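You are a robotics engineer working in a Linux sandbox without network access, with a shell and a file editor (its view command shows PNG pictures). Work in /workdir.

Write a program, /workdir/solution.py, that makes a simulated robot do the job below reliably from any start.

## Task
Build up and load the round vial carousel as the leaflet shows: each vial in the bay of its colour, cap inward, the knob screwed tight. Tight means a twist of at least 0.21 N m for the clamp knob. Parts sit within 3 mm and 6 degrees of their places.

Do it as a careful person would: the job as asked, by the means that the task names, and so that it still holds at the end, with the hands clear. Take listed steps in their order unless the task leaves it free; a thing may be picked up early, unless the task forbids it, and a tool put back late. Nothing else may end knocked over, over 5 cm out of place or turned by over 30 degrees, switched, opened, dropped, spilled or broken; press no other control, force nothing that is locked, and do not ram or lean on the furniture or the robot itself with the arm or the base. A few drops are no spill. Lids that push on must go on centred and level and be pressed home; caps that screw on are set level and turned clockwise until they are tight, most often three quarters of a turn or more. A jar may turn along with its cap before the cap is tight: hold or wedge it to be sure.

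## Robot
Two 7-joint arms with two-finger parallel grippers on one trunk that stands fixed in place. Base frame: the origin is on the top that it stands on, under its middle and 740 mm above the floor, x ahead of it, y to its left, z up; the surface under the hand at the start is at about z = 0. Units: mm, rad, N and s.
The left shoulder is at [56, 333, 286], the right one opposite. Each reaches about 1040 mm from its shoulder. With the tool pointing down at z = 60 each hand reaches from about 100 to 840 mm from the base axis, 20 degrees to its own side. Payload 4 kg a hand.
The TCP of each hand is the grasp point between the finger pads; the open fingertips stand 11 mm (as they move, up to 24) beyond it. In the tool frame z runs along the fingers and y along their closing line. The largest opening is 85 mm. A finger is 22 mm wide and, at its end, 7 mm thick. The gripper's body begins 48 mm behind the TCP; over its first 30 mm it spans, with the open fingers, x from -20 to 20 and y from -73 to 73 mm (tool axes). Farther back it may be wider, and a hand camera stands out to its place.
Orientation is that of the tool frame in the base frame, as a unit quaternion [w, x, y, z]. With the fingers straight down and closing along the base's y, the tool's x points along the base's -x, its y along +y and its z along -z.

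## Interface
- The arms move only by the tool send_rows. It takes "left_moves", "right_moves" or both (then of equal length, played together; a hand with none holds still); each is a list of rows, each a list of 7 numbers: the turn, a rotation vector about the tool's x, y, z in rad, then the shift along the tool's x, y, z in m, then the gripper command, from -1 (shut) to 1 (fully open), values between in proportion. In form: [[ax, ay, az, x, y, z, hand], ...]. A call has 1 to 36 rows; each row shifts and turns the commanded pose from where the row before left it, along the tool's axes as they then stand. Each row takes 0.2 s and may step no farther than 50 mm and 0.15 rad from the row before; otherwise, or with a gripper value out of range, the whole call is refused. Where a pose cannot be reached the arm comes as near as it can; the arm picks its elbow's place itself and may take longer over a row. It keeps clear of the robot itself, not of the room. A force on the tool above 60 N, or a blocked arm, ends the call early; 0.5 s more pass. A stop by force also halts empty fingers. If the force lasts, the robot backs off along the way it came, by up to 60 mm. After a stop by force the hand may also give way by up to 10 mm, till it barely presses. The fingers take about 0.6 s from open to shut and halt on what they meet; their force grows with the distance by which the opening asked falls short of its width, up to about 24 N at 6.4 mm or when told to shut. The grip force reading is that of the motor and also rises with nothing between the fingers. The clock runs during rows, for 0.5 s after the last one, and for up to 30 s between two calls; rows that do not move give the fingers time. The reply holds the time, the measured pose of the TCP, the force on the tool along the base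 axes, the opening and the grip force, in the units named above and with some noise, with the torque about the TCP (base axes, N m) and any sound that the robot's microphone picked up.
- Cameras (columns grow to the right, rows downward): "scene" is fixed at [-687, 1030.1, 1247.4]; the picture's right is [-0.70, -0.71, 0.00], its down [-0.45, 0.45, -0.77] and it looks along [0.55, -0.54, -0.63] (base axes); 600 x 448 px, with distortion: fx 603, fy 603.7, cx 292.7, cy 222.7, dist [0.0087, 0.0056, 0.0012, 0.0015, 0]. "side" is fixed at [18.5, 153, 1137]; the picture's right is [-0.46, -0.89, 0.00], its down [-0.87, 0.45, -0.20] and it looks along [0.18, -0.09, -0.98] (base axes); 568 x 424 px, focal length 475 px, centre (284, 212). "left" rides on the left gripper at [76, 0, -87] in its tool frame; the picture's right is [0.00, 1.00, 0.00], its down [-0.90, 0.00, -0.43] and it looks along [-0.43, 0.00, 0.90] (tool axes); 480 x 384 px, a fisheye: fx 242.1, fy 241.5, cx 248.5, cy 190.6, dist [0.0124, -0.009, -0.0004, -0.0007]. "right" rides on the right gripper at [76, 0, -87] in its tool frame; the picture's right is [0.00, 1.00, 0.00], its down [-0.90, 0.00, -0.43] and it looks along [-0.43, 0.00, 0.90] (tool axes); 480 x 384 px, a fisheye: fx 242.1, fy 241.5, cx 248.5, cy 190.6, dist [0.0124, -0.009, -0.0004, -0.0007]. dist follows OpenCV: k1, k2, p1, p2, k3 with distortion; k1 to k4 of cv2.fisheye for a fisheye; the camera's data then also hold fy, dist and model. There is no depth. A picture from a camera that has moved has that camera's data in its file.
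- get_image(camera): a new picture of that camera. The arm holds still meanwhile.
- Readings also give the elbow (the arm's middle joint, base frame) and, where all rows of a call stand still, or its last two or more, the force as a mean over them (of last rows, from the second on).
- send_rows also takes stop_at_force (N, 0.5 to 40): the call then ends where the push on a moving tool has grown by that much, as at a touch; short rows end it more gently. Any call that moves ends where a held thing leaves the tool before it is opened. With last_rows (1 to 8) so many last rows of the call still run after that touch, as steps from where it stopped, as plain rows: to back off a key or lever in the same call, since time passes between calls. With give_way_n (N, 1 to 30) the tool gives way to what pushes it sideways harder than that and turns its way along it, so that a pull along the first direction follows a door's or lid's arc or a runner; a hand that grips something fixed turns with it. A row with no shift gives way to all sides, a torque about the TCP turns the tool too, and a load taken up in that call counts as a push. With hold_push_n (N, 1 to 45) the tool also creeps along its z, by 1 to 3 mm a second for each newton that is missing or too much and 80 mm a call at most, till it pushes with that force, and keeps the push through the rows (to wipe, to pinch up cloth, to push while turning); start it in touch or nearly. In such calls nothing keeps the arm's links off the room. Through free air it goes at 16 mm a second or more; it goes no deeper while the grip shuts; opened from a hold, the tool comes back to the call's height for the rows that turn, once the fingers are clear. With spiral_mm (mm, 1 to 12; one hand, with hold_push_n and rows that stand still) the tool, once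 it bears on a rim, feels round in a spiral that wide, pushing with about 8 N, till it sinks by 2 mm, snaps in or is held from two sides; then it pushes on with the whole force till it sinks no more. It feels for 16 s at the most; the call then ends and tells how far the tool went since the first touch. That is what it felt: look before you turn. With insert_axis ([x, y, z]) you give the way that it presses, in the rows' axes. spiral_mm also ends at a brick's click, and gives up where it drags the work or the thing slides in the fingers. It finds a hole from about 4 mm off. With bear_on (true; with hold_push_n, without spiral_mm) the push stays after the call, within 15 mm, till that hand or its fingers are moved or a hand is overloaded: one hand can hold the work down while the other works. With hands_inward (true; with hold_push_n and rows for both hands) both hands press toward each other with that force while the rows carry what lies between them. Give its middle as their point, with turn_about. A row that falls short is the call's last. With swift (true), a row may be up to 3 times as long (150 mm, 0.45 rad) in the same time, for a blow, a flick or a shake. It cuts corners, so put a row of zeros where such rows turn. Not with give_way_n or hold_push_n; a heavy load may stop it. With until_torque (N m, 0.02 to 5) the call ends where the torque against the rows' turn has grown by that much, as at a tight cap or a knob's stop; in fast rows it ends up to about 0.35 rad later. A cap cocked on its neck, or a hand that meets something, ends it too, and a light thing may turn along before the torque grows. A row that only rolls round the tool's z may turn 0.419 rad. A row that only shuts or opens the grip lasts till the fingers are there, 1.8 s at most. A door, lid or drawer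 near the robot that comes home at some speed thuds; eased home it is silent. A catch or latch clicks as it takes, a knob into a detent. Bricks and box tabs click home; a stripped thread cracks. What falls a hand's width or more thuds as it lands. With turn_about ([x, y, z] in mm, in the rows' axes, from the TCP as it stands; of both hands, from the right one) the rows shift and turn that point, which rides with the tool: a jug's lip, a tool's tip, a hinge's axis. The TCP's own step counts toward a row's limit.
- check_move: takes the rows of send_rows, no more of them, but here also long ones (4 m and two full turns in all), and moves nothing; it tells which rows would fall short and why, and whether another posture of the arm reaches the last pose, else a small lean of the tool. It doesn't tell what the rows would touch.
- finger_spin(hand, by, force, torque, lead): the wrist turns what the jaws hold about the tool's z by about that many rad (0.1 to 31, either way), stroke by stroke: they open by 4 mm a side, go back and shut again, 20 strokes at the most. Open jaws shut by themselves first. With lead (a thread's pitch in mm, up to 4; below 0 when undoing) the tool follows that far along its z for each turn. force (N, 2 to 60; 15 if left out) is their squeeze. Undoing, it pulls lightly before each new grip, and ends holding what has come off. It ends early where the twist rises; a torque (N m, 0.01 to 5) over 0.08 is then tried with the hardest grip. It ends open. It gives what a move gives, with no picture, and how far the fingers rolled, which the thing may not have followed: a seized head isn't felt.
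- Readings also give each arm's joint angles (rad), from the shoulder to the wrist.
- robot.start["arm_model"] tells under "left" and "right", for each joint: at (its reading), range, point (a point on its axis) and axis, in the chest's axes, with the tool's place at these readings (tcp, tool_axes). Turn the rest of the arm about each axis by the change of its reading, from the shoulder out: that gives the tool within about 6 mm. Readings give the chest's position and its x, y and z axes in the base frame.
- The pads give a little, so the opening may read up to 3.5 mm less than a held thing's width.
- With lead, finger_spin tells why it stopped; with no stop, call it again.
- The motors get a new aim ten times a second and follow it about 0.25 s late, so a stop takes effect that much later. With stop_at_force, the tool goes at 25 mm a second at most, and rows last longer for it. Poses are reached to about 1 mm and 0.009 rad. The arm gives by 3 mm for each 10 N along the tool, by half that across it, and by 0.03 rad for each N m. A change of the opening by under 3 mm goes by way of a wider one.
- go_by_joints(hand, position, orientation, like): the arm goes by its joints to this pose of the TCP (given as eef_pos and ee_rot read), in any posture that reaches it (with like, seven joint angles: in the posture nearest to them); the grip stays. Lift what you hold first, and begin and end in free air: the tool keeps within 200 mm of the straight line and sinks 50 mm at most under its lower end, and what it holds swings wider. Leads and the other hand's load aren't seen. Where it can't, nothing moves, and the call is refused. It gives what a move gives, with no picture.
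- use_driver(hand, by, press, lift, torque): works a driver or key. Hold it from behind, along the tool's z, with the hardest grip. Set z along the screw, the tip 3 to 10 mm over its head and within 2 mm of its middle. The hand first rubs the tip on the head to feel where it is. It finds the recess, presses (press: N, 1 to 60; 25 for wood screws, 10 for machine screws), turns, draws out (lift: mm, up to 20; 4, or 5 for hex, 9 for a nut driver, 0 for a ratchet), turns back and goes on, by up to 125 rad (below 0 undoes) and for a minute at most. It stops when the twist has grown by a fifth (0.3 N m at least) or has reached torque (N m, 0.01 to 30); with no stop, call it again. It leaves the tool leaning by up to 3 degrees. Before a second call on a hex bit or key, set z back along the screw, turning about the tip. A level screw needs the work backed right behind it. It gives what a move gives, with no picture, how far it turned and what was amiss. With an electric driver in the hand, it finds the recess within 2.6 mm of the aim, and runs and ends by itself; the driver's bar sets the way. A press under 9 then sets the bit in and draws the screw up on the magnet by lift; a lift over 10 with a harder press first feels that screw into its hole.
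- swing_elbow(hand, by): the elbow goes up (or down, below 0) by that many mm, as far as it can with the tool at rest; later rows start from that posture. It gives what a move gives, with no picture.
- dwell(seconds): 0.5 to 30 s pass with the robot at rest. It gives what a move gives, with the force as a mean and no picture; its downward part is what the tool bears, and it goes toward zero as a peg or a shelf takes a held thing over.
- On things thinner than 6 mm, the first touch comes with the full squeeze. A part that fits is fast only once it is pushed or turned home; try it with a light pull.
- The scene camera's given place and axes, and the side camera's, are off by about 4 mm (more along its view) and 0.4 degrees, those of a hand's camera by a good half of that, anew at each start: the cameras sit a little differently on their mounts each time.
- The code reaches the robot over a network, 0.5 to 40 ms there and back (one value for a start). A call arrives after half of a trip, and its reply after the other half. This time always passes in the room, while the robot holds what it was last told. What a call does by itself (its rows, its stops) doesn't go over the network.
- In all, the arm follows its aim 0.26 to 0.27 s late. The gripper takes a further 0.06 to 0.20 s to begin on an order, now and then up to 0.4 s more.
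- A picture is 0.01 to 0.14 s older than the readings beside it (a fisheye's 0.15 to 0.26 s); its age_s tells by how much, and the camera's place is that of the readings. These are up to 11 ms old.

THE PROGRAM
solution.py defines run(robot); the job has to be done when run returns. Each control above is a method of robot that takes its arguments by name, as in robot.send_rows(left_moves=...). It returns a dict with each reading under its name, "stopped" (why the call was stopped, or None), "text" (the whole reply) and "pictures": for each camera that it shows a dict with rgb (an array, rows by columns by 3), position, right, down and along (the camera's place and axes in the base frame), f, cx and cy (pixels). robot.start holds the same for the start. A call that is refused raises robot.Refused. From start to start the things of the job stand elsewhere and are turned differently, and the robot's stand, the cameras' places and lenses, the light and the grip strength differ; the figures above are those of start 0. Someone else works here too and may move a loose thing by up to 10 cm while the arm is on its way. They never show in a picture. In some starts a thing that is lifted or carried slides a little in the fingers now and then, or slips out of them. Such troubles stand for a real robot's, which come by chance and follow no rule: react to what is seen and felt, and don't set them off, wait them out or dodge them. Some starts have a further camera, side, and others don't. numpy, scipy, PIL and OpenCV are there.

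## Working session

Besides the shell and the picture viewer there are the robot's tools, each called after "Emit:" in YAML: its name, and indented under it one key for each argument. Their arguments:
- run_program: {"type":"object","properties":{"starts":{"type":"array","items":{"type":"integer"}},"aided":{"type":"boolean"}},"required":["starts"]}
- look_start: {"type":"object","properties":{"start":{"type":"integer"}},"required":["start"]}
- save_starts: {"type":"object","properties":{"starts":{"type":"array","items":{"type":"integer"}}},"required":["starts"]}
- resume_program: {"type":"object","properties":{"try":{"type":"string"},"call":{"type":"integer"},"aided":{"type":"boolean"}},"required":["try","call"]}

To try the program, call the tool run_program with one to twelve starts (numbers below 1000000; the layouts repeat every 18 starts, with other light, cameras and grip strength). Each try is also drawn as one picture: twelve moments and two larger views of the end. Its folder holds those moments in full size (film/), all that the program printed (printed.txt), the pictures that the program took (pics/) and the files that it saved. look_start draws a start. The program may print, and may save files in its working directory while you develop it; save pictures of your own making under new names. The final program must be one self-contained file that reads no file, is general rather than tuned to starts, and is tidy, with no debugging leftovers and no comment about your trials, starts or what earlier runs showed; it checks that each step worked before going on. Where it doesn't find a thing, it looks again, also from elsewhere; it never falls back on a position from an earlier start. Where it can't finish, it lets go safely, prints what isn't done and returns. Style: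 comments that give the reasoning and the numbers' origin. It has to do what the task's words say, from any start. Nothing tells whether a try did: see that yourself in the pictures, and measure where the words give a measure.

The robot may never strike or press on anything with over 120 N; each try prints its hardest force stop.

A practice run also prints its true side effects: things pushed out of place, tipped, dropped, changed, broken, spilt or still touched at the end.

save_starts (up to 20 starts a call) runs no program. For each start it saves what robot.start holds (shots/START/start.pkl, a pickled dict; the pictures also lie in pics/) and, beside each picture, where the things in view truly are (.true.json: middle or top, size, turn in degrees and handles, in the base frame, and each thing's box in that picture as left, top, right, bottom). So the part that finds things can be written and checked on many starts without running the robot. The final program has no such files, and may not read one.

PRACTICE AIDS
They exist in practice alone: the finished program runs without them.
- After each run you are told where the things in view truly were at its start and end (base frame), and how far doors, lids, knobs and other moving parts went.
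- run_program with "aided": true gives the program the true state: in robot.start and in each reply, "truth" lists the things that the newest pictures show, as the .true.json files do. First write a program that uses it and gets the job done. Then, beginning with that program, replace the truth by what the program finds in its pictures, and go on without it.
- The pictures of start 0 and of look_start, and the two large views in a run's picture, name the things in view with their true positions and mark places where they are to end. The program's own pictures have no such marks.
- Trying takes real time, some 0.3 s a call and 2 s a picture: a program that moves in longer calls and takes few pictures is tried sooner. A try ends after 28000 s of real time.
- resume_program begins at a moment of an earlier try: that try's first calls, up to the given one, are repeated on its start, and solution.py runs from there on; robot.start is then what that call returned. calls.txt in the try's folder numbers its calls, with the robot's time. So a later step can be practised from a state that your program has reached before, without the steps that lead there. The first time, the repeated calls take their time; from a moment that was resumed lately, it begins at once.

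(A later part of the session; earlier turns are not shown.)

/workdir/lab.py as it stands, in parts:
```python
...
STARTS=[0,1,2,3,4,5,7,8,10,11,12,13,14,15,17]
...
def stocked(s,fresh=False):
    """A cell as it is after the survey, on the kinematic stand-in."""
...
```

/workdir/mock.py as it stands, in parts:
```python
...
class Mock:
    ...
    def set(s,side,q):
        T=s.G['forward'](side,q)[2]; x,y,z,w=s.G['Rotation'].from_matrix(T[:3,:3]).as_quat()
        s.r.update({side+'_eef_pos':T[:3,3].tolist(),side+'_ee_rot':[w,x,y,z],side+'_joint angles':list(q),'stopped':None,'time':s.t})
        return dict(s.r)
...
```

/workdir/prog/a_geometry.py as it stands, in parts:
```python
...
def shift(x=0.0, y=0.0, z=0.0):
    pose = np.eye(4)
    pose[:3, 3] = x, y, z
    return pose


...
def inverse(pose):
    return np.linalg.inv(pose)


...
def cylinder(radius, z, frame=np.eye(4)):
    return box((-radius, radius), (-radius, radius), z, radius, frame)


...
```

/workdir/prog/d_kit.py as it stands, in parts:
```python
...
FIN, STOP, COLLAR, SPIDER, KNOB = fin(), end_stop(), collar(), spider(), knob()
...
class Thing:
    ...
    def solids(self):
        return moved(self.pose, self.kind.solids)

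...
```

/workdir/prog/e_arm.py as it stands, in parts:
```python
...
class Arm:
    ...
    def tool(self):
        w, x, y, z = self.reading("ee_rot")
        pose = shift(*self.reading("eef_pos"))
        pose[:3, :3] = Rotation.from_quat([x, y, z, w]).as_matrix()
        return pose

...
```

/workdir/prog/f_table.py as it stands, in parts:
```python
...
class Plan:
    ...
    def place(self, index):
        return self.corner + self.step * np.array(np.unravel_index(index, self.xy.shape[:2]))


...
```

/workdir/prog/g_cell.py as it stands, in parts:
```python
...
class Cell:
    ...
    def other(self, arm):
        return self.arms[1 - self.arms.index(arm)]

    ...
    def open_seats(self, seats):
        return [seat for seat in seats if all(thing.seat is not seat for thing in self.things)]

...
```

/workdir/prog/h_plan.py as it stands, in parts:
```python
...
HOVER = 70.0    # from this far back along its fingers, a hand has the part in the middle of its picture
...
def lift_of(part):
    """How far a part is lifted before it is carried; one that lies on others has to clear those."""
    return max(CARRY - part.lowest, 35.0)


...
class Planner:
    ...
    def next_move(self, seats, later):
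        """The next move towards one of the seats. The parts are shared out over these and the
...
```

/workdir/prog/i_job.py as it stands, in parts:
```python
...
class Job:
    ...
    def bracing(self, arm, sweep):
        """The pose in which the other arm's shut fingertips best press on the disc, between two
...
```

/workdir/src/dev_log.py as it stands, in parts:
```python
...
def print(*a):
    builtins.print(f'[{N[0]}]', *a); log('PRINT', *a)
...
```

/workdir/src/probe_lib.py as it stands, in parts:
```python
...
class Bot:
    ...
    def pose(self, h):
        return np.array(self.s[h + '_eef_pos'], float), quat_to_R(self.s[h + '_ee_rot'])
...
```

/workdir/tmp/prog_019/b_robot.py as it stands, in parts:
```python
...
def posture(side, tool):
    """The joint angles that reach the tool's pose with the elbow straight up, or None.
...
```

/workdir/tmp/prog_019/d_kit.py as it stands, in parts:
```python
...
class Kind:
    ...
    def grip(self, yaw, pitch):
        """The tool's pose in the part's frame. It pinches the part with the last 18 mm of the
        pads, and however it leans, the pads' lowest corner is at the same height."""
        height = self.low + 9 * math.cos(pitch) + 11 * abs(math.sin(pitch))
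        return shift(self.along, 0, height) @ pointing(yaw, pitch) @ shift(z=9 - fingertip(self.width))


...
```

```bash
cd /workdir; cat prog/i_*.py; cat src/dev_log.py
```

```text
# ---------------------------------------------------------------------------------------------
# The job
# ---------------------------------------------------------------------------------------------

LIGHT, FIRM = 4.0, 7.0  # N: to feel with, and to push home; the loose disc moves at about 8 N sideways
THREAD = 7.0  # mm that the knob goes down on its thread
TIGHT = 0.33  # N m: the 0.21 that is asked for, and half as much again for the reading's error


class Gone(Trouble):
    """A part is not where it was. It is to be looked for at the `places`, and may be at a `likely` pose."""

    def __init__(self, why, part, places, likely=()):
        super().__init__(f"the {part.kind.name} {why}")
        self.part, self.places, self.likely = part, places, list(likely)


class Job:
    def __init__(self, robot):
        self.cell = Cell(robot)
        self.planner = Planner(self.cell)
        self.tight = False

    def sight(self, arm, part):
        """Measure the part from where the hand is."""
        cell, giver, view = self.cell, self.cell.other(arm), arm.look()
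        if giver.load:
            fingers = moved(giver.tool, hand_solids(giver.width))
            pose, rating = locate(part.kind, part.pose, [view], 7, 0, fingers, (3, 3, 2, 0.02, 0.02, 0.02), view.pose)
            return pose if rating > SURE else part.pose  # else the other arm's readings have to do
        racks = [solid for rack in cell.loose(RACK) for solid in rack.solids()]
        pose, rating = locate(part.kind, part.pose, [view], 6, 0.1 * (part.kind is not KNOB), racks)
        if rating < 0.6 * SURE:  # so close by, the hand's shadow and its mirror image lower the rating
            raise Gone("is no longer in its place", part, [part.middle])
        return pose

    def close_on(self, arm, part, grip):
        """Look at the part from two distances, and grip it."""
        if abs(arm.opening - grip.opening) > 0.1:
            arm.set_opening(grip.opening)
        self.cell.go(arm, posture(arm.side, part.pose @ grip.pose @ shift(z=-HOVER)))
        outline = carry(inverse(grip.pose), part.kind.edges[:, :3])
        depth = fingertip(grip.opening) - outline[np.abs(outline[:, 0]) < 25, 2].min()  # of the fingers past it
        tool = self.sight(arm, part) @ grip.pose
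        if not arm.reaches(tool @ shift(z=-depth - 10), tool):
            raise Trouble(f"the {arm.side} arm can't reach the {part.kind.name} that way")
        try:
            blocked = arm.slide(tool @ shift(z=-depth - 10), pace=12)
            tool = self.sight(arm, part) @ grip.pose
            blocked = blocked or self.reach_in(arm, grip, tool, depth)
            if not blocked:
                arm.grip = grip
                arm.set_opening(0)
            if blocked or not arm.holding:
                arm.set_opening(grip.opening)
                raise Gone("was not caught by the fingers", part, [part.middle], [part.pose])
        except Trouble:
            arm.slide(arm.tool @ shift(z=-HOVER), pace=12)
            raise
        # The pads centre the part and square it up; only its place along them remains as it was seen.
        off = (inverse(tool) @ arm.tool)[:3, 3]
        arm.load, arm.held = part, shift(-off[0], 0, -off[2]) @ inverse(grip.pose)

    @staticmethod
    def reach_in(arm, grip, tool, depth):
        """Put the open fingers round a part. Tells whether something was in their way.

        For a shallow grip they feel for what the part lies on, and then back off by as much as they
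        will grow in shutting.
        """
        if not grip.shallow:
            return arm.slide(tool @ shift(z=-depth - 4), tool, pace=4, stop_at_force=6)
        growth = fingertip(grip.width) - fingertip(grip.opening)
        if not arm.slide(tool @ shift(z=-depth - 4), tool @ shift(z=-2), pace=3, stop_at_force=4):
            arm.slide(tool @ shift(z=growth + 1.5), pace=0.8, stop_at_force=3)
        short = growth - (inverse(tool) @ arm.tool)[2, 3]
        arm.slide(tool @ shift(z=-short - 0.2))
        return short > 4

    def pick_up(self, arm, part, grip):
        self.cell.park(self.cell.other(arm))
        lift = lift_of(part)
        self.close_on(arm, part, grip)
        if arm.slide(shift(z=12) @ arm.aim, pace=4) or arm.slide(shift(z=lift - 12) @ arm.aim, pace=12):
            raise Trouble(f"the {part.kind.name} could not be lifted")
        self.check_load(arm)

    def hand_over(self, leg):
        cell, giver = self.cell, self.cell.other(leg.arm)
        part = giver.load
        cell.go(giver, posture(giver.side, leg.place @ inverse(giver.held)))
        self.check_load(giver)
        self.close_on(leg.arm, part, leg.grip)
        self.let_go(giver, 1.0)
        cell.park(giver)

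    @staticmethod
    def check_load(arm):
        if not arm.holding:
            raise Trouble(f"the {arm.load.kind.name} has slipped")

    def touch_down(self, arm, pose, depth):
        """Lower the held part through a pose till it touches something, `depth` below it at most."""
        tool = pose @ inverse(arm.held)
        arm.slide(shift(z=arm.aim[2, 3] - tool[2, 3]) @ tool, pace=3)
        if not arm.slide(shift(z=9) @ tool, pace=5, stop_at_force=5):  # it may have slid down in the fingers
            arm.slide(shift(z=-depth) @ tool, pace=1.5, stop_at_force=3.5)
        arm.press(LIGHT)
        self.check_load(arm)

    @staticmethod
    def scrape(arm, way, distance):
        """Draw the part over the face that it rests on, till it drops or meets a wall."""
        start = arm.tool[2, 3]
        for _ in range(math.ceil(distance / 0.8)):
            arm.press(LIGHT, shift(*0.8 * way) @ arm.aim)
            if arm.tool[2, 3] < start - 1.8 or np.dot(arm.reading("ft_force"), way) < -1.3 * LIGHT:
                return True
        return False

    def slot_in(self, arm, goal, rim, short):
        """Put a fin or an end stop into its slot, corner first.

        The slots leave 0.3 mm a side, less than the arm's scatter. So the part is tipped till one
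        corner is 4.5 mm the lower, and that is set down beside the slot and `short` of its end.
        Drawn across, the corner drops in; drawn along, the other one follows.
        """
        half = arm.load.kind.solids[0][1][0]
        corner, tip = shift(half), turn("y", 4.5 / (2 * half))
        along = goal[:3, 0]
        across = goal[:3, 1] * np.sign((self.cell.disc[:3, 3] - goal[:3, 3]) @ goal[:3, 1])
        start = shift(*-2 * across - short * along + (0, 0, rim - goal[2, 3])) @ goal
        self.touch_down(arm, start @ corner @ tip @ inverse(corner), 8)
        # The touch tells how far the part has slid down in the fingers.
        slid = (arm.tool @ arm.held @ corner)[2, 3] - rim
        if slid > 9:
            return False
        arm.held = inverse(arm.tool) @ shift(z=-max(slid, -1.5)) @ arm.tool @ arm.held
        if (slid < -3 or self.scrape(arm, across, 4.5)) and self.scrape(arm, along, 8):
            pivot = arm.held @ corner
            arm.press(LIGHT, arm.aim @ pivot @ inverse(tip) @ inverse(pivot))
            arm.press(FIRM)
        return (arm.tool @ arm.held)[2, 3] < goal[2, 3] + 2.5

    def lay_in(self, arm, goal):
        """Lay a vial into its pocket, which is 2 mm longer. Its cap is set on the pocket's inner
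        rim, where there is room to err, and it is drawn outwards till the cap drops by 2.8 mm."""
        self.touch_down(arm, goal @ shift(2.5), 4)
        return (arm.tool @ arm.held)[2, 3] < goal[2, 3] + 10 and self.scrape(arm, -goal[:3, 0], 7)

    def put_over(self, arm, goal, rim):
        """Put the collar or the spider over the post, or the knob on its stud."""
        def height():
            return (arm.tool @ arm.held)[2, 3] - goal[2, 3]

        self.touch_down(arm, shift(z=rim - goal[2, 3]) @ goal, rim - goal[2, 3] + 3)
        if height() > rim - goal[2, 3] + 9:
            return False
        if height() > 2:
            arm.press(FIRM, spiral_mm=3)
        for _ in range(5):  # where it rubs, it creeps down by about 7 mm a call
            before = height()
            arm.press(FIRM)
            if height() > before - 0.5:
                break
        return height() < 7  # it may have slid down in the fingers by that much

    def lower(self, arm, seat, tries):
        """Lower the held part into its seat. Tells whether it went all the way in."""
        goal = self.cell.disc @ seat.pose
        if seat.kind in (FIN, STOP):  # a second and a third try allow for an error of 3 mm either way
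            return self.slot_in(arm, goal, seat.rim, (2.7, 5.7, -0.3)[tries])
        if seat.kind.axle == "x":
            return self.lay_in(arm, goal)
        return self.put_over(arm, shift(z=THREAD * (seat.kind is KNOB)) @ goal, seat.rim)

    @staticmethod
    def let_go(arm, spread=RELEASE):
        arm.load = None
        arm.set_opening(arm.grip.width + spread * arm.grip.gap)
        arm.slide(arm.tool @ shift(z=-25), pace=6)
        arm.slide(arm.aim @ shift(z=25 - HOVER), pace=15)

    def fit(self, arm, seat):
        """Bring the held part over its seat, measure the disc from there, and lower the part."""
        cell = self.cell
        for tries in range(3):
            over = shift(z=seat.above - seat.pose[2, 3]) @ cell.disc @ seat.pose @ inverse(arm.held)
            if length(untwist(inverse(over) @ arm.tool) * (1, 1, 1, 70, 70, 70)) > 12:
                cell.go(arm, posture(arm.side, over))
            self.check_load(arm)
            if not cell.see_disc([arm.look()]):
                cell.find_disc()
                continue
            if self.lower(arm, seat, tries):
                return
            arm.slide(shift(z=over[2, 3] - arm.tool[2, 3]) @ arm.tool, pace=8)
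        raise Trouble(f"the {seat.name} would not go in")

    def set_down(self, arm):
        """Stand the held part on the table. Since it may have shifted in the fingers, the last 30 mm are felt."""
        part, pose = arm.load, self.planner.free_spot(arm)
        tool = pose @ inverse(arm.held)
        self.cell.park(self.cell.other(arm))
        self.cell.go(arm, posture(arm.side, shift(z=CARRY) @ tool))
        arm.slide(shift(z=30) @ tool, pace=12)
        arm.slide(shift(z=-6) @ tool, pace=2, stop_at_force=3.5)
        self.let_go(arm, 1.0)
        return Gone("was set down", part, [pose[:3, 3]], [pose])

    def carry_out(self, move):
        arm, part = move.legs[-1].arm, move.part
        self.pick_up(move.legs[0].arm, part, move.legs[0].grip)
        for leg in move.legs[1:]:
            self.hand_over(leg)
        arm.held = arm.held @ move.like
        arm.grip = replace(arm.grip, pose=inverse(move.like) @ arm.grip.pose)
        self.fit(arm, move.seat)
        if part.kind is KNOB:
            self.screw_on(arm)
        self.let_go(arm)
        part.seat, part.fallen = move.seat, False
        self.cell.set_disc(self.cell.disc)

    def bracing(self, arm, sweep):
        """The pose in which the other arm's shut fingertips best press on the disc, between two
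        bays and leaning away from the hand that turns the knob."""
        cell, holder = self.cell, self.cell.other(arm)
        solids, choices = cell.solids() + arm.solids(arm.joints) + sweep, []
        for bay, side, lean, yaw in product(BAYS.values(), (55, -55), (0.5, 0.7, -0.5, -0.7), ALL_ROUND):
            corner = 11 * abs(math.sin(lean))  # of the fingertips, which touches first
            place = carry(cell.disc @ bay, np.array([[112.0, side, DISC_TOP + corner]]))[0]
            tool = shift(*place) @ pointing(yaw, lean) @ shift(z=-fingertip(0))
            ends = [posture(holder.side, shift(z=z) @ tool) for z in (6, 45)]
            if all(end is not None for end in ends) and holder.clearance(ends, solids, 0).min() > 2:
                room = holder.clearance(ends, MAST + arm.solids(arm.joints) + sweep, 0).min()
                limits = (JOINT_RANGE - np.abs(ends)).min()
                choices.append((min(room, 40) + 100 * min(limits, 0.3) - 20 * abs(lean), tool))
        return [tool for _, tool in sorted(choices, key=lambda choice: -choice[0])]

    def screw_on(self, arm):
        """Turn the knob tight. The disc would turn along, so the other hand holds it down."""
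        cell, holder = self.cell, self.cell.other(arm)
        axis = shift(*arm.tool[:3, 3])
        sweep = [cylinder(85, (40, 90), axis), cylinder(115, (65, 210), axis)]  # of the turning hand
        holder.set_opening(0)
        for tool in self.bracing(arm, sweep)[:4]:
            with attempt():
                cell.go(holder, posture(holder.side, shift(z=45) @ tool), sweep)
                holder.slide(shift(z=-4) @ tool, pace=4, stop_at_force=4)
                if abs(holder.tool[2, 3] - tool[2, 3]) < 3:
                    break
                holder.slide(shift(z=45) @ tool, pace=8)
        else:
            raise Trouble("the other hand found no place to hold the disc")
        # 15 N at 125 mm from the middle hold several times the knob's twist by friction.
        holder.press(15, bear_on=True)
        # The thread has a pitch of 1.25 mm and takes about five and a half turns.
        for _ in range(6):
            reply = arm.call("finger_spin", hand=arm.side, by=25, force=20, torque=TIGHT, lead=1.25)
            if reply["stopped"]:
                break
        arm.aim = arm.tool
        self.tight = "torque" in (reply["stopped"] or "")
        holder.aim = holder.tool
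        holder.slide(shift(z=45) @ holder.tool, pace=8)
        cell.park(holder)

    def empty_hands(self):
        """Set down what a hand still holds. Tells where that is, or where what it lost may be."""
        for arm in self.cell.arms:
            if arm.load and arm.width > 0.8:
                return self.set_down(arm)
            if arm.load:
                # It fell somewhere between where it was last known to be held and where the hand is now.
                part, arm.load = arm.load, None
                last, now = part.middle, arm.tool[:3, 3]
                count = 1 + int(length(last - now) / 190)
                places = [last + (now - last) * (k + 0.5) / count for k in range(count)]
                return Gone("slipped out of the fingers", part, places)
        return None

    def recover(self, trouble):
        """Empty the hands, and find again the part whose place is no longer known."""
        cell, gone = self.cell, None
        for _ in range(3):
            with attempt():
                gone = self.empty_hands()
                break
        else:
            raise Trouble("a hand could not put its part down")
        gone = gone or trouble
        if isinstance(gone, Gone):
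            cell.things.remove(gone.part)
            cell.look_again(gone.places, {gone.part.kind: gone.likely})

    def do_step(self, number):
        cell = self.cell
        seats, later = cell.steps[number], sum(cell.steps[number + 1:], [])
        troubles = 0
        while cell.open_seats(seats):
            if troubles > 6:
                raise Trouble(f"the {cell.open_seats(seats)[0].name} could not be put in its place")
            move = self.planner.next_move(cell.open_seats(seats), later)
            pose = move.part.pose
            try:
                self.carry_out(move)
                troubles = 0
            except Trouble as trouble:
                print(f"Trouble: {trouble}")
                troubles += 1
                self.planner.failed(move, pose)
                self.recover(trouble)

    def run(self):
        cell = self.cell
        cell.orient()
        cell.survey()
        cell.take_stock()
        cell.look_again([])
        for number in range(len(cell.steps)):
            self.do_step(number)
        for arm in cell.arms:
            cell.park(arm)


def run(robot):
    with attempt():
        Job(robot).run()


# ---- development logging ----
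import pickle, time, traceback, builtins, functools
np.set_printoptions(precision=1, suppress=True, linewidth=200)
LOG = open('log.txt', 'w')
N = [0, 0.0]
def log(*a):
    LOG.write(' '.join(str(x) for x in a) + '\n'); LOG.flush()
def print(*a):
    builtins.print(f'[{N[0]}]', *a); log('PRINT', *a)
def pz(p): return np.r_[p[:3, 3], np.degrees(yaw_of(p))]
def short(x):
    if isinstance(x, np.ndarray): return str(pz(x)) if x.shape == (4, 4) else str(x) if x.size < 8 else f'arr{x.shape}'
    if isinstance(x, (Kind, Seat)): return x.name
    if isinstance(x, Thing): return x.kind.name + str(pz(x.pose))
    if isinstance(x, Arm): return x.side
    if isinstance(x, Move): return f'Move({short(x.part)} {tuple(int(c) for c in x.choice)} cost {x.cost:.1f} -> {short(x.seat or x.spot)})'
    if isinstance(x, (float, np.floating)): return f'{x:.2f}'
    if isinstance(x, (tuple, list)): return '(' + ' '.join(short(y) for y in x) + ')' if len(x) < 5 else f'list{len(x)}'
    if isinstance(x, (View, Plan, Job, Cell, Planner)): return ''
    return str(x)
class Proxy:
    def __init__(s, r): s.r = r; s.start = r.start; s.Refused = r.Refused
    def __getattr__(s, name):
        def f(**k):
            N[0] += 1
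            try: r = getattr(s.r, name)(**k)
            except s.Refused as e: log(f'   #{N[0]} {name} REFUSED {e}'); raise
            side = k.get('hand') or k.get('camera') or ('left' if 'left_moves' in k else 'right')
            o = {a: (len(v) if 'moves' in a else v) for a, v in k.items() if a not in ('position', 'orientation', 'like', 'hand', 'insert_axis')}
            N[1] = r.get('time', N[1])
            tail = ''
            if name == 'check_move': tail = r['text'][:200].replace('\n', ' | ') if 'fall short' in r['text'] else ''
            elif side in MIRROR and name != 'get_image':
                tail = f"p{np.array(r[side+'_eef_pos'])} F{np.array(r[side+'_ft_force'])} T{np.array(r[side+'_wrist_torque'])*100} w{r[side+'_width']} g{r[side+'_grip_force']}"
                if name == 'finger_spin' or 'hold_push_n' in k or r.get('stopped'): tail += ' | ' + ' | '.join(l for l in r['text'].split('\n') if not l.startswith(('left_', 'right_', 'chest', 'time')))[:400]
                elif 'sound' in r['text']: tail += ' | ' + ' | '.join(l for l in r['text'].split('\n') if 'sound' in l)
            log(f"   #{N[0]} t{N[1]:.0f} {name} {o} {tail}")
            return r
        return f
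def trace(owner, name, before=True):
    f = getattr(owner, name) if owner else globals()[name]; static = owner and isinstance(owner.__dict__.get(name), staticmethod)
    @functools.wraps(f)
    def g(*a, **k):
        if before: log(f'> {name}', *[short(x) for x in a])
        t = time.process_time(); r = f(*a, **k)
        if r is not None or not before: log(f'< {name}', *([] if before else [short(x) for x in a[:2]]), '=', short(r), f'cpu{time.process_time()-t:.1f}')
        return r
    setattr(owner, name, staticmethod(g) if static else g) if owner else globals().__setitem__(name, g)
KINDS = {k.name: k for k in [FIN, STOP, COLLAR, SPIDER, KNOB, RACK, LEAFLET, *VIALS.values()]}
SHOTS = []
_look = Arm.look
def look(self):
    v = _look(self)
    SHOTS.append(dict(n=N[0], side=self.side, mount=self.mount, table=self.table, tool=self.tool, width=self.width, held=self.held, load=self.load and self.load.kind.name))
    truth = self.readings.get('truth'); SHOTS[-1]['truth'] = truth
    if truth and self.load:
        k = self.load.kind; P = self.tool @ self.held; c = (P @ [0, 0, k.height / 2, 1])[:3]
        T = truth['things'] if isinstance(truth, dict) else truth
        t = min(T, key=lambda t: length(np.array(t['centre']) - c), default=None)
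        if t and length(np.array(t['centre']) - c) < 25: log('  HELD', k.name, 'off', (np.array(t['centre']) - c) @ P[:3, :3], 'tilt', t.get('tilt'), 'yaw', round(t['yaw'] - pz(P)[3]) % 90)
    pickle.dump(SHOTS, open('shots.pkl', 'wb'))
    return v
Arm.look = look
STATES = {}
def snapshot(job):
    c = job.cell; seats = sum(job.steps, [])
    STATES[N[0]] = dict(disc=c.disc, corner=c.corner, fixed=c.fixed, things=[(t.kind.name, t.pose, seats.index(t.seat) if t.seat else None) for t in c.things],
                        arms=[(a.aim, a.opening, a.mount, a.table) for a in c.arms])
    pickle.dump(STATES, open('states.pkl', 'wb'))
def restore(job, s):
    c = job.cell; seats = sum(job.steps, [])
    c.disc, c.corner, c.fixed = s['disc'], s['corner'], s['fixed']
    c.things = [Thing(KINDS[n], p, None if k is None else seats[k]) for n, p, k in s['things']]
    for a, v in zip(c.arms, s['arms']): a.aim, a.opening, a.mount, a.table = v
_carry = Job.carry_out
def carry_out(self, move):
    log(f'STATE {N[0]} t{N[1]:.0f}', short(move)); snapshot(self); return _carry(self, move)
Job.carry_out = carry_out
for o, names in ((Job, 'take lower let_go fit set_down screw_on scrape'), (Cell, 'look_for find_disc')):
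    for n in names.split():
        if hasattr(o, n): trace(o, n)
_take_stock = Cell.take_stock
def take_stock(self):
    _take_stock(self); log('STOCK', len(self.things), *[short(t) for t in self.things]); trace(None, 'locate', False)
Cell.take_stock = take_stock
_see = Cell.see_disc
def see_disc(self, *a):
    r = _see(self, *a); log('  see_disc', r, pz(self.disc)); return r
Cell.see_disc = see_disc
_check = Job.check_load
def check_load(self, arm):
    try: _check(self, arm)
    except Trouble:
        for v in self.cell.views_of(arm.tool[:3, 3] * (1, 1, 0)): pass
        log('DROP', [(t['name'], t['centre'], t['yaw'], t.get('tilt')) for t in (arm.readings.get('truth') or []) if t.get('tilt')])
        raise
Job.check_load = check_load
def do_step(self, number):
    seats, later = self.steps[number], sum(self.steps[number + 1:], []); troubles = 0
    while troubles < 6:
        opened = [s for s in self.open_seats(seats) if self.cell.loose(s.kind)]
        if not opened: return
        move = None; troubles += 1
        try:
            for arm in self.cell.arms:
                if arm.load: self.check_load(arm); self.set_down(arm, arm.load.pose, arm.load.pose[2, 3] + 9 * (arm.load.kind is FIN))
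            move = self.planner.next_move(opened, later); self.carry_out(move); troubles = 0
        except Trouble as trouble:
            print(f"Trouble: {trouble}")
            if move: self.planner.failed(move)
Job.do_step = do_step
_run = run
def run(robot):
    t = time.time()
    try: _run(Proxy(robot))
    except Exception: log(traceback.format_exc()); builtins.print(traceback.format_exc()[-600:])
    builtins.print(f'calls {N[0]} robot time {N[1]:.0f} real {time.time()-t:.0f}')
```

```bash
cd /workdir; cat lab.py; cat t9.py; cat drops.py; cat mock.py; cat lg.sh ed.py v.py; cat t20.py; ls runs; ls shots; ls runs/019* | head -30
```

```text
import glob,pickle,time,json,os,sys
exec(''.join(open(f).read() for f in sorted(glob.glob('/workdir/prog/[a-y]_*.py'))))
np.set_printoptions(precision=2,suppress=True,linewidth=160)
STARTS=[0,1,2,3,4,5,7,8,10,11,12,13,14,15,17]
def save(name,rgb,z=1):
    rgb=np.clip(rgb,0,255).astype(np.uint8)
    if z!=1: rgb=cv2.resize(rgb,None,fx=z,fy=z,interpolation=cv2.INTER_CUBIC)
    cv2.imwrite('/workdir/tmp/'+name+'.png',np.ascontiguousarray(rgb[:,:,::-1]) if rgb.ndim==3 else rgb)
def up(a): return a[::-1,::-1]   # plan array -> picture with +x up and +y left
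def mont(ims,nc=2):
    ims=list(ims); h=max(i.shape[0] for i in ims); w=max(i.shape[1] for i in ims)
    ims=[np.dstack([i]*3) if i.ndim==2 else i for i in ims]
    ims=[np.pad(i,((0,h-i.shape[0]+2),(0,w-i.shape[1]+2),(0,0))) for i in ims]
    while len(ims)%nc: ims.append(ims[0]*0)
    return np.vstack([np.hstack(ims[i:i+nc]) for i in range(0,len(ims),nc)])
def survey(s,cal=True):
    d=pickle.load(open(glob.glob(f'/workdir/runs/01[56]_start{s}/survey.pkl')[0],'rb'))
    V={side:[View(p,blocks=moved(t,hand_solids(w))) for p,t,w in [v for v in d[side] if v]] for side in MIRROR}
    cache=f'/workdir/tmp/cal{s}.pkl'
    if cal:
        if not os.path.exists(cache):
            pickle.dump({side:calibrate(V[side],d['disc']) for side in MIRROR},open(cache,'wb'))
        C=pickle.load(open(cache,'rb'))
        for side in MIRROR:
            for v in V[side]: v.pose=v.given@C[side][0]
            t=table_shade(V[side],C[side][1])
            for v in V[side]: v.table=t
        return V,C['left'][1],d
    return V,d['disc'],d
def things(s):
    out={}
    for f in glob.glob(f'/workdir/shots/{s}/pics/*.true.json'):
        for t in json.load(open(f))['things']: out[(t['name'],tuple(t['centre']))]=t
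    return list(out.values())
def pz(p): return np.r_[p[:3,3],np.degrees(yaw_of(p))]
def draw(view,items,z=2):
    im=cv2.resize(np.clip(view.image,0,255).astype(np.uint8),None,fx=z,fy=z,interpolation=cv2.INTER_CUBIC)
    for rows,pose,*solids in items:
        r=visible(rows,pose,view,*solids)
        for p in view.project(carry(pose,r[:,:3])): cv2.circle(im,tuple(np.round(((p+0.5)*z-0.5)*8).astype(int)),5,(255,255,0),-1,cv2.LINE_AA,3)
    return im
def loadview(png,mount=np.eye(4),width=85):
    d=json.load(open(png[:-4]+'.json')); d['rgb']=cv2.imread(png)[:,:,::-1].copy()
    v=View(d,mount)
    cam=np.eye(4); cam[:3]=np.array([[0,1,0],[-0.9026,0,-0.4305],[-0.4305,0,0.9026],CAMERA_AT]).T
    v.tool=v.given@inverse(cam); v.blocks=moved(v.tool,hand_solids(width)); return v
def pics(run,cam='*',s='*'):
    d=glob.glob(f'/workdir/runs/{run:03d}_start{s}')[0]
    return [f for f in sorted(glob.glob(f'{d}/pics/*_{cam}.png')) if not os.path.basename(f).startswith('000')]
def crop(view,point,half,z,items=()):
    c=view.project(np.array(point,float)); im=draw(view,items,z); im=np.pad(im,((half*z,half*z),(half*z,half*z),(0,0)))
    u,v=np.clip(np.round(c*z).astype(int),0,[480*z,384*z]); return im[v:v+2*half*z,u:u+2*half*z]
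from mock import Mock
def stocked(s,fresh=False):
    """A cell as it is after the survey, on the kinematic stand-in."""
    V,disc,d=survey(s); m=Mock(globals(),s); m.start['pictures']=d['start']; c=Cell(m); c.orient(); c.disc=disc; c.views=V['right']+V['left']
    f=f'/workdir/tmp/stock{s}.pkl'; K={k.name:k for k in [FIN,STOP,COLLAR,SPIDER,KNOB,RACK,LEAFLET,*VIALS.values()]}
    if fresh or not os.path.exists(f):
        c.take_stock(); pickle.dump(([(t.kind.name,t.pose) for t in c.things],c.fixed),open(f,'wb'))
    T,c.fixed=pickle.load(open(f,'rb')); c.things=[Thing(K[n],p) for n,p in T]
    for a in c.arms: a.readings.update(m.set(a.side,drawn_in(a.side,MIRROR[a.side]*PI/3,0)))
    return c
def shots(run,s):
    d=f'/workdir/runs/{run:03d}_start{s}'; sh=pickle.load(open(d+'/shots.pkl','rb'))
    F=sorted([f for f in glob.glob(d+'/pics/*.png') if not os.path.basename(f).startswith('000')],key=lambda f:int(os.path.basename(f).split('_')[0]))
    for x,f in zip(sh,F): x['file']=f
    return {x['n']:x for x in sh}
def shotview(x,mount=None):
    d=json.load(open(x['file'][:-4]+'.json')); d['rgb']=cv2.imread(x['file'])[:,:,::-1].copy()
    v=View(d,x['mount'] if mount is None else mount,x['table'],moved(x['tool'],hand_solids(x['width']))); v.age=d.get('age_s'); v.rgb=d['rgb']; return v
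from lab import *
from multiprocessing import Pool
import io,contextlib
def job(s):
    c=stocked(s); J=Job(c.robot); J.cell=c; J.planner=P=Planner(c); out=f'{s}: '; t=time.time(); last=None
    def at(arm,tool):
        for a in c.arms: a.readings.update(c.robot.set(a.side,a.parked if a is not arm else posture(a.side,tool)))
    for n,seats in enumerate(J.steps):
        while J.open_seats(seats):
            if not c.loose(J.open_seats(seats)[0].kind): out+='MISSING '; break
            try: m=P.next_move(J.open_seats(seats),sum(J.steps[n+1:],[]))
            except Trouble as e: out+=f'!!{e} '; break
            a,p,w=m.choice; arm=c.arms[a]; k=m.part.kind; g=k.grip(k.grip_yaws()[w],PITCHES[p])
            out+=f"{k.name[:2]}{'RL'[a]}{PITCHES[p]:+.1f}".replace('+0.0','')+(f'({m.cost:.1f})' if m.cost>1.2 else '')+('' if m.seat else f'>{m.spot[:2,3].round()}')+' '
            if arm is not last: at(None,None)
            last=arm; o=c.other(arm); goal=(c.disc@m.seat.pose if m.seat else m.spot)@turn('z',m.turned)
            arm.readings[arm.side+'_width']=k.width+k.gap
            if not arm.route(posture(arm.side,m.part.pose@g@shift(z=-HOVER)),c.solids()+o.solids(o.joints)): out+='NOROUTE1 '
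            at(arm,shift(z=CARRY-m.part.pose[2,3])@m.part.pose@g); arm.load=m.part; arm.held=inverse(g); arm.readings[arm.side+'_width']=k.width
            if not arm.route(posture(arm.side,shift(z=(m.seat.above if m.seat else CARRY)-goal[2,3])@goal@g),c.solids()+o.solids(o.joints)): out+='NOROUTE2 '
            if k is KNOB and m.seat:
                at(arm,goal@g); ax=shift(*arm.tool[:3,3]); sw=[cylinder(85,(40,90),ax),cylinder(115,(65,210),ax)]; B=J.bracing(arm,sw); o.readings[o.side+'_width']=0
                out+=f'brace{len(B)} '+(f"{(B[0][:2,3]-c.disc[:2,3]).round()} route {len(o.route(posture(o.side,shift(z=45)@B[0]),c.solids()+arm.solids(arm.joints)+sw) or [])} " if B else '')
            arm.load=None; m.part.seat=m.seat; m.part.pose=goal; at(arm,goal@g@shift(z=-HOVER))
    return out+f't {time.time()-t:.0f}'
if __name__=='__main__':
    for r in Pool(2).imap(job,[int(a) for a in sys.argv[1:]] or STARTS): print(r,flush=True)
from lab import *
import re,ast
KINDS={k.name:k for k in [FIN,STOP,COLLAR,SPIDER,KNOB,RACK,LEAFLET,*VIALS.values()]}
def cases019():
    out=[]
    for s in (5,6,7,14):
        d=f'/workdir/runs/019_start{s}'; S=shots(19,s); ST=pickle.load(open(d+'/states.pkl','rb')); n=0; last=None
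        for l in open(d+'/log.txt',errors='ignore'):
            if l.startswith('   #'): n=int(l.split()[0][1:])
            if l.startswith('STATE'): last=l; ns=int(l.split()[1])
            if l.startswith('DROP'):
                name=re.search(r'Move\(([a-z ]+)\[([^\]]*)\]',last); kind=KINDS[name[1]]; was=np.array(name[2].split(),float)
                st=ST[ns]; T=[Thing(KINDS[a],p,k) for a,p,k in st['things']]
                T=[t for t in T if not(t.kind is kind and length(t.pose[:3,3]-was[:3])<1)]
                ks=[k for k in S if k<=n][-3:]
                out.append(dict(s=s,n=n,kind=kind,things=T,disc=st['disc'],fixed=st['fixed'],views=[shotview(S[k]) for k in ks],truth=S[ks[-1]]['truth'],drop=ast.literal_eval(l[5:])))
    return out
if __name__=='__main__':
    C=cases019(); ims=[]
    for c in C:
        print(c['s'],c['n'],c['kind'].name,[v.eye for v in c['views']]); ims.append(c['views'][0].image)
    save('a',mont(ims,3)); print(C[0]['truth'][0])
"""Kinematic stand-in for the robot, to catch crashes before a real try."""
import pickle,numpy as np
class Mock:
    class Refused(Exception): pass
    def __init__(s,G,start):
        s.G=G; s.start=pickle.load(open(f'/workdir/shots/{start}/start.pkl','rb')); s.r=dict(s.start); s.t=0
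    def set(s,side,q):
        T=s.G['forward'](side,q)[2]; x,y,z,w=s.G['Rotation'].from_matrix(T[:3,:3]).as_quat()
        s.r.update({side+'_eef_pos':T[:3,3].tolist(),side+'_ee_rot':[w,x,y,z],side+'_joint angles':list(q),'stopped':None,'time':s.t})
        return dict(s.r)
    def go_by_joints(s,hand,position,orientation,like):
        s.t+=np.abs(np.array(like)-s.r[hand+'_joint angles']).max()/0.37+1
        print('   go',hand,np.round(position),np.round(like,2))
        return s.set(hand,np.array(like))
    def get_image(s,camera): return dict(s.r)
#!/bin/bash
# lg.sh run start from to : condensed log between calls
awk -v a=${3:-0} -v b=${4:-99999} '{ if (match($0,/^   #[0-9]+/)) n=substr($0,5,RLENGTH-4)+0; if (n>=a && n<=b) print }' runs/$(printf %03d $1)_start$2/log.txt | grep -v "get_image\|check_move\|dwell" | sed -e "s/| [a-z]* joints allow a turn[^|]*//" -e "s/; the commanded pose.*//" -e "s/the force on the tool changed by as much as was asked/TOUCH/" -e "s/'left_moves': /L/; s/'right_moves': /R/; s/send_rows //; s/'stop_at_force': /f/; s/'hold_push_n': /push/; s/'spiral_mm': /sp/; s/go_by_joints {}/go/; s/ cpu.*//; s/stopped in row/row/; s/([a-z]* hand): //" | tr -s ' ' | cut -c1-${W:-230}
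def sub(f,a,b,n=1):
    f='/workdir/prog/'+f if '/' not in f else f
    s=open(f).read(); assert s.count(a)>=1,(f,a); open(f,'w').write(s.replace(a,b) if n==0 else s.replace(a,b,n))
def cut(f,a,b,new):
    """replace from the start of a up to (not including) b"""
    f='/workdir/prog/'+f if '/' not in f else f
    s=open(f).read(); i=s.index(a); j=s.index(b,i+1) if b else len(s); open(f,'w').write(s[:i]+new+s[j:])
import sys,glob,cv2,os,pickle,numpy as np
# v.py run start n1 n2 ... : montage of the pictures taken at those calls of the log
run,s=int(sys.argv[1]),sys.argv[2]; ims=[]; d=f'/workdir/runs/{run:03d}_start{s}'
F=sorted([f for f in glob.glob(d+'/pics/*.png') if not os.path.basename(f).startswith('000')],key=lambda f:int(os.path.basename(f).split('_')[0]))
Ns=[int(l.split()[0][1:]) for l in open(d+'/log.txt') if ' get_image ' in l]
for n in sys.argv[3:]:
    k=int(np.argmin(np.abs(np.array(Ns)-int(n)))); im=cv2.imread(F[k])[:384,:480].copy(); cv2.putText(im,str(Ns[k]),(5,20),0,0.7,(0,255,255),2); ims.append(im)
nc=3 if len(ims)>4 else 2
while len(ims)%nc: ims.append(ims[0]*0)
cv2.imwrite('/workdir/tmp/a.png',np.vstack([np.hstack(ims[i:i+nc]) for i in range(0,len(ims),nc)]))
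from drops import *
def desc(kind, p):
    c = carry(p,kind.middle[None])[0]
    return f'{c} yaw {np.degrees(yaw_of(p)):.0f} tilt {np.degrees(np.arccos(np.clip(p[2,2],-1,1))):.0f}'
if __name__=='__main__':
  C=cases019(); ims=[]
  for c,near in zip(C,[(409,335),(366,316),(353,63),(440,349),(304,347),(370,454),(551,398),(400,200)]):
    kind=c['kind']; T=c['things']; V=c['views']
    if c['n']==157: T.append(Thing(FIN,first))
    solids=c['fixed']+moved(c['disc'],[DISC_SOLID,POST_SOLID])+[s for t in T for s in t.solids()]
    known=np.vstack([placed(c['disc'],np.r_[DISC_EDGES,DISC_SLOTS])]+[placed(t.pose,np.r_[t.kind.edges,RACK_LINES] if t.kind is RACK else t.kind.edges) for t in T])
    plan=Plan((near[0]-120,near[0]+120),(near[1]-120,near[1]+120),1.5)
    print(c['s'],c['n'],kind.name,[d[1:] for d in c['drop'] if 'vial' not in d[0] and length(np.array(d[1][:2])-near)<120 and d[1][2]!=38])
    t=time.time(); M=[freshness(v,known,solids) for v in V]
    P=propose_fallen(kind,evidence(kind,V,M,plan,solids),plan,12); t1=time.time()
    F=sorted([(*rate_fallen(kind,p,V,M,solids),k) for k,p in enumerate(P)],key=lambda f:-f[1]); print('   %.1f s %.1f s'%(t1-t,time.time()-t1))
    for p,r,k in F[:4]: print('    %.2f #%d'%(r,k),desc(kind,p),'gap %.1f'%distance_to(solids,carry(p,kind.edges[:,:3])).min())
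    if c['n']==105: first=F[0][0]
    ims.append(crop(V[-1],F[0][0][:3,3],80,2,[(kind.edges,F[0][0],solids)]))
  save('a',mont(ims,4))
002_start0
003_start0
004_start0
005_start0
006_start0
007_start0
008_start0
009_start0
010_start0
011_start0
012_start0
013_start0
014_start0
014_start12
014_start3
015_start0
015_start12
015_start3
016_start1
016_start10
016_start11
016_start13
016_start14
016_start15
016_start17
016_start2
016_start4
016_start5
016_start7
016_start8
017_start0
017_start1
017_start2
018_start0
018_start2
019_start0
019_start1
019_start10
019_start11
019_start13
019_start14
019_start2
019_start4
019_start5
019_start6
019_start7
019_start9
0
1
10
11
12
13
14
15
16
17
2
3
4
5
6
7
8
9
runs/019_start0:
calls.txt
film
film.png
log.txt
pics
printed.txt
shots.pkl
solution.py
states.pkl

runs/019_start1:
calls.txt
film
film.png
log.txt
pics
printed.txt
shots.pkl
solution.py
states.pkl

runs/019_start10:
calls.txt
film
film.png
log.txt
pics
printed.txt
shots.pkl
```

```bash
cd /workdir; rm tmp/stock*.pkl; cat > t9.py <<'EOF'
from lab import *
from multiprocessing import Pool
import io,contextlib
def lean(tool): return math.acos(np.clip(-tool[2,2],-1,1))
def dry(c,J,m):
    """Play a move on the stand-in; gives remarks."""
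    out=''
    def at(arm,tool,keep=None):
        for a in c.arms:
            if a is not keep: a.readings.update(c.robot.set(a.side,a.parked if a is not arm else posture(a.side,tool)))
    def route(arm,tool,tag,extra=[]):
        o=c.other(arm); q=posture(arm.side,tool)
        w=q is not None and arm.route(q,c.solids()+o.solids(o.joints)+extra)
        return f'NOROUTE{tag} ' if not w else ''
    part=m.part; k=part.kind; leg=m.legs[0]; arm=leg.arm; g=leg.grip
    o=c.other(arm); o.readings.update(c.robot.set(o.side,o.parked))
    out+=f"{k.name[:2]}{arm.side[0].upper()}{lean(part.pose@g.pose):.1f}".replace('0.0','')+(f'({m.cost:.1f})' if m.cost>1.2 else '')+' '
    arm.readings[arm.side+'_width']=g.opening
    out+=route(arm,part.pose@g.pose@shift(z=-HOVER),1)
    at(arm,shift(z=lift_of(part))@part.pose@g.pose); arm.load=part; arm.grip=g; arm.held=inverse(g.pose); arm.readings[arm.side+'_width']=g.width
    for leg in m.legs[1:]:
        out+=f'>>[{leg.place[:3,3].round()} lean {lean(leg.place@g.pose):.1f}/{lean(leg.place@leg.grip.pose):.1f} w{g.width}/{leg.grip.width} sh{int(g.shallow)}] '
        out+=route(arm,leg.place@g.pose,3); at(arm,leg.place@g.pose); part.pose=leg.place
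        giver,arm=arm,leg.arm; arm.readings[arm.side+'_width']=leg.grip.opening
        out+=route(arm,leg.place@leg.grip.pose@shift(z=-HOVER),4); at(arm,leg.place@leg.grip.pose,giver)
        giver.load=None; at(giver,leg.place@g.pose@shift(z=-HOVER),arm); giver.readings[giver.side+'_width']=g.opening
        g=leg.grip; arm.load=part; arm.grip=g; arm.held=inverse(g.pose); arm.readings[arm.side+'_width']=g.width
        if not giver.route(giver.parked,c.solids()+arm.solids(arm.joints)): out+='NOROUTE5 '
        giver.readings.update(c.robot.set(giver.side,giver.parked))
    arm.held=arm.held@m.like; goal=c.disc@m.seat.pose; tool=goal@inverse(arm.held); o=c.other(arm)
    out+=route(arm,shift(z=m.seat.above-goal[2,3])@tool,2)
    if k is KNOB:
        at(arm,tool); ax=shift(*arm.tool[:3,3]); sw=[cylinder(85,(40,90),ax),cylinder(115,(65,210),ax)]; B=J.bracing(arm,sw); o.readings[o.side+'_width']=0
        out+=f'brace{len(B)} '+(f"{(B[0][:2,3]-c.disc[:2,3]).round()} "+route(o,shift(z=45)@B[0],6,sw) if B else '')
    arm.load=None; part.seat=m.seat; part.fallen=False; part.pose=goal; at(arm,tool@shift(z=-HOVER))
    return out
def make(s):
    c=stocked(s); J=Job(c.robot); J.cell=c; J.planner=Planner(c); return c,J
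def job(s):
    c,J=make(s); P=J.planner; out=f'{s}: {len(c.things)} '; t=time.time()
    for n,seats in enumerate(c.steps):
        while c.open_seats(seats):
            try: m=P.next_move(c.open_seats(seats),sum(c.steps[n+1:],[]))
            except Trouble as e: out+=f'!!{e} '; break
            out+=dry(c,J,m)
    return out+f't {time.time()-t:.0f}'
if __name__=='__main__':
    for r in Pool(2).imap(job,[int(a) for a in sys.argv[1:]] or STARTS): print(r,flush=True)
EOF
export OMP_NUM_THREADS=1 OPENBLAS_NUM_THREADS=1; time python3 t9.py 0 3
```

```text
0: 21 fiL fiL fiL fiL fiL fiR0.2 fiR0.2 fiR0.2 enR enR enL0.4(2.1) enR0.4(2.4) puL(1.6) teL(1.3) piL orL coL spR knR brace7 [ 63. 125.] t 52
3: 21 fiL fiL fiL fiL fiL fiL fiR0.2 fiR0.2 enL enR0.4 enL0.8(1.8) NOROUTE1 NOROUTE2 enL0.8 >>[[403. -15. 206.] lean 1.2/1.2 w12/52 sh0] >>[[ 400. -136.  200.] lean 1.6/1.6 w52/12 sh0] puL(1.3) teL(1.3) piL orL coL spL knR0.8 >>[[402.  10. 144.] lean 1.2/1.2 w31.5/31.5 sh0] >>[[ 400. -109.  200.] lean 1.6/1.6 w31.5/31.5 sh0] brace10 [ 63. 125.] t 58
real	1m21.707s
user	2m30.227s
sys	0m4.983s
```

```bash
cd /workdir; export OMP_NUM_THREADS=1 OPENBLAS_NUM_THREADS=1; time python3 t9.py 1 2 4 5 7 8 10 11 12 13 14 15 17
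```

```text
1: 21 fiL fiL fiL fiL fiL fiR0.2 fiR fiR0.2 enR enR enL enR0.4(2.9) puL(1.7) teL(1.3) piL orL coL spL knL brace8 [  63. -125.] t 44
2: 21 fiL fiL fiL fiL fiL fiL0.2 fiL0.4(1.2) fiL0.4 enL enL enL enR0.6(2.5) puL(1.5) teL(1.3) piL0.2(1.5) orL coL spL knR(1.4) brace11 [ 63. 125.] t 34
4: 21 fiL fiL fiL fiL fiR fiR0.2 fiR0.2 fiR(1.8) enR enR enL enL0.2(1.6) puL(1.7) teL(1.3) piL orL coL spL knR brace7 [ 63. 125.] t 40
5: 21 fiL fiL fiL fiL fiR fiR0.2 fiR fiR(1.6) enR enR enL enL0.2(1.6) puL(1.3) teL(1.2) piL orL coL spL knL0.8 >>[[402. -10. 144.] lean 1.2/1.2 w31.5/31.5 sh0] >>[[ 400. -131.  200.] lean 1.6/1.6 w31.5/31.5 sh0] brace9 [  62. -126.] t 45
7: 21 fiL fiL fiL fiL fiL fiL0.2 fiL0.2 fiL0.4 enL0.2 enL0.6(2.0) enL0.8(2.2) enL0.8 >>[[403. -15. 146.] lean 1.2/1.2 w12/52 sh0] >>[[400. 104. 200.] lean 1.6/1.6 w52/12 sh0] puL(1.3) teL piR(1.3) orR coL spL knR(1.9) brace11 [ 63. 125.] t 49
8: 21 fiL fiL fiL fiL fiL fiR0.2 fiR0.2 fiR0.2 enR enL enR0.4 enR0.3 >>[[400.  10. 127.] lean 0.9/0.9 w52/33 sh0] >>[[306. -12. 150.] lean 0.9/0.9 w33/52 sh0] >>[[ 400. -136.  200.] lean 1.6/1.6 w52/12 sh0] puL(1.3) teL(1.4) piL orL coL spL knL brace8 [  62. -126.] t 55
10: 21 fiL fiL fiL fiL fiL fiL0.2 fiL0.2 fiL0.4 enL enR(1.3) enR0.6(1.4) enL0.2(1.7) puL(1.3) teL(1.3) piL0.2(1.4) orL coL spL knR brace12 [ 63. 125.] t 44
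11: 21 fiL fiL fiL fiL fiL fiL fiL0.2 fiL0.4 enL enL0.2 enL0.6(1.3) enL0.8(2.7) puR(1.6) teL(1.6) piR(1.3) orR coR0.2 spR knR brace10 [ 62. 126.] t 39
12: 21 fiL fiL fiL fiL fiL fiL fiL0.2 fiL0.2 enL enL enL enL0.5 >>[[302. -10. 127.] lean 0.9/0.9 w12/52 sh0] >>[[301. -11. 128.] lean 0.9/0.9 w52/12 sh0] puR >>[[ 400. -105.  140.] lean 1.6/1.6 w60/30 sh0] teL(1.2) piL0.2(1.8) orL coL spL knL0.8 >>[[402. -10. 144.] lean 1.2/1.2 w31.5/31.5 sh1] >>[[ 400. -131.  140.] lean 1.6/1.6 w31.5/31.5 sh0] brace8 [ -63. -125.] t 43
13: 21 fiL fiL fiL fiL fiR0.2 fiR0.2 fiR0.2 fiR0.2(2.1) enR enR enL enR0.2(2.4) puL(1.6) teL(1.3) piL orL coR spR knR brace7 [ 63. 125.] t 45
14: 21 fiL fiL fiL fiL fiL fiR0.2 fiR fiR0.2 enR enL enR0.2 enR0.2 puL0.2(2.0) teL(1.3) piL orL coL spL knL brace9 [  63. -125.] t 48
15: 21 fiL fiL fiL fiL fiL fiL0.2 fiL0.2 fiL0.4 enL enL0.2 enR0.2 enL0.6(1.6) puL(1.3) teL(1.3) piL0.2(1.4) orL coR0.2 spR knR brace12 [ 63. 125.] t 41
17: 21 fiL fiL fiL fiL fiL fiR fiR fiR0.2 enR enR enR enL0.2 puL(1.4) teL(1.3) piL orL coR0.2 spR knR brace8 [ 62. 126.] t 43
real	7m41.383s
user	14m7.012s
sys	0m15.715s
```

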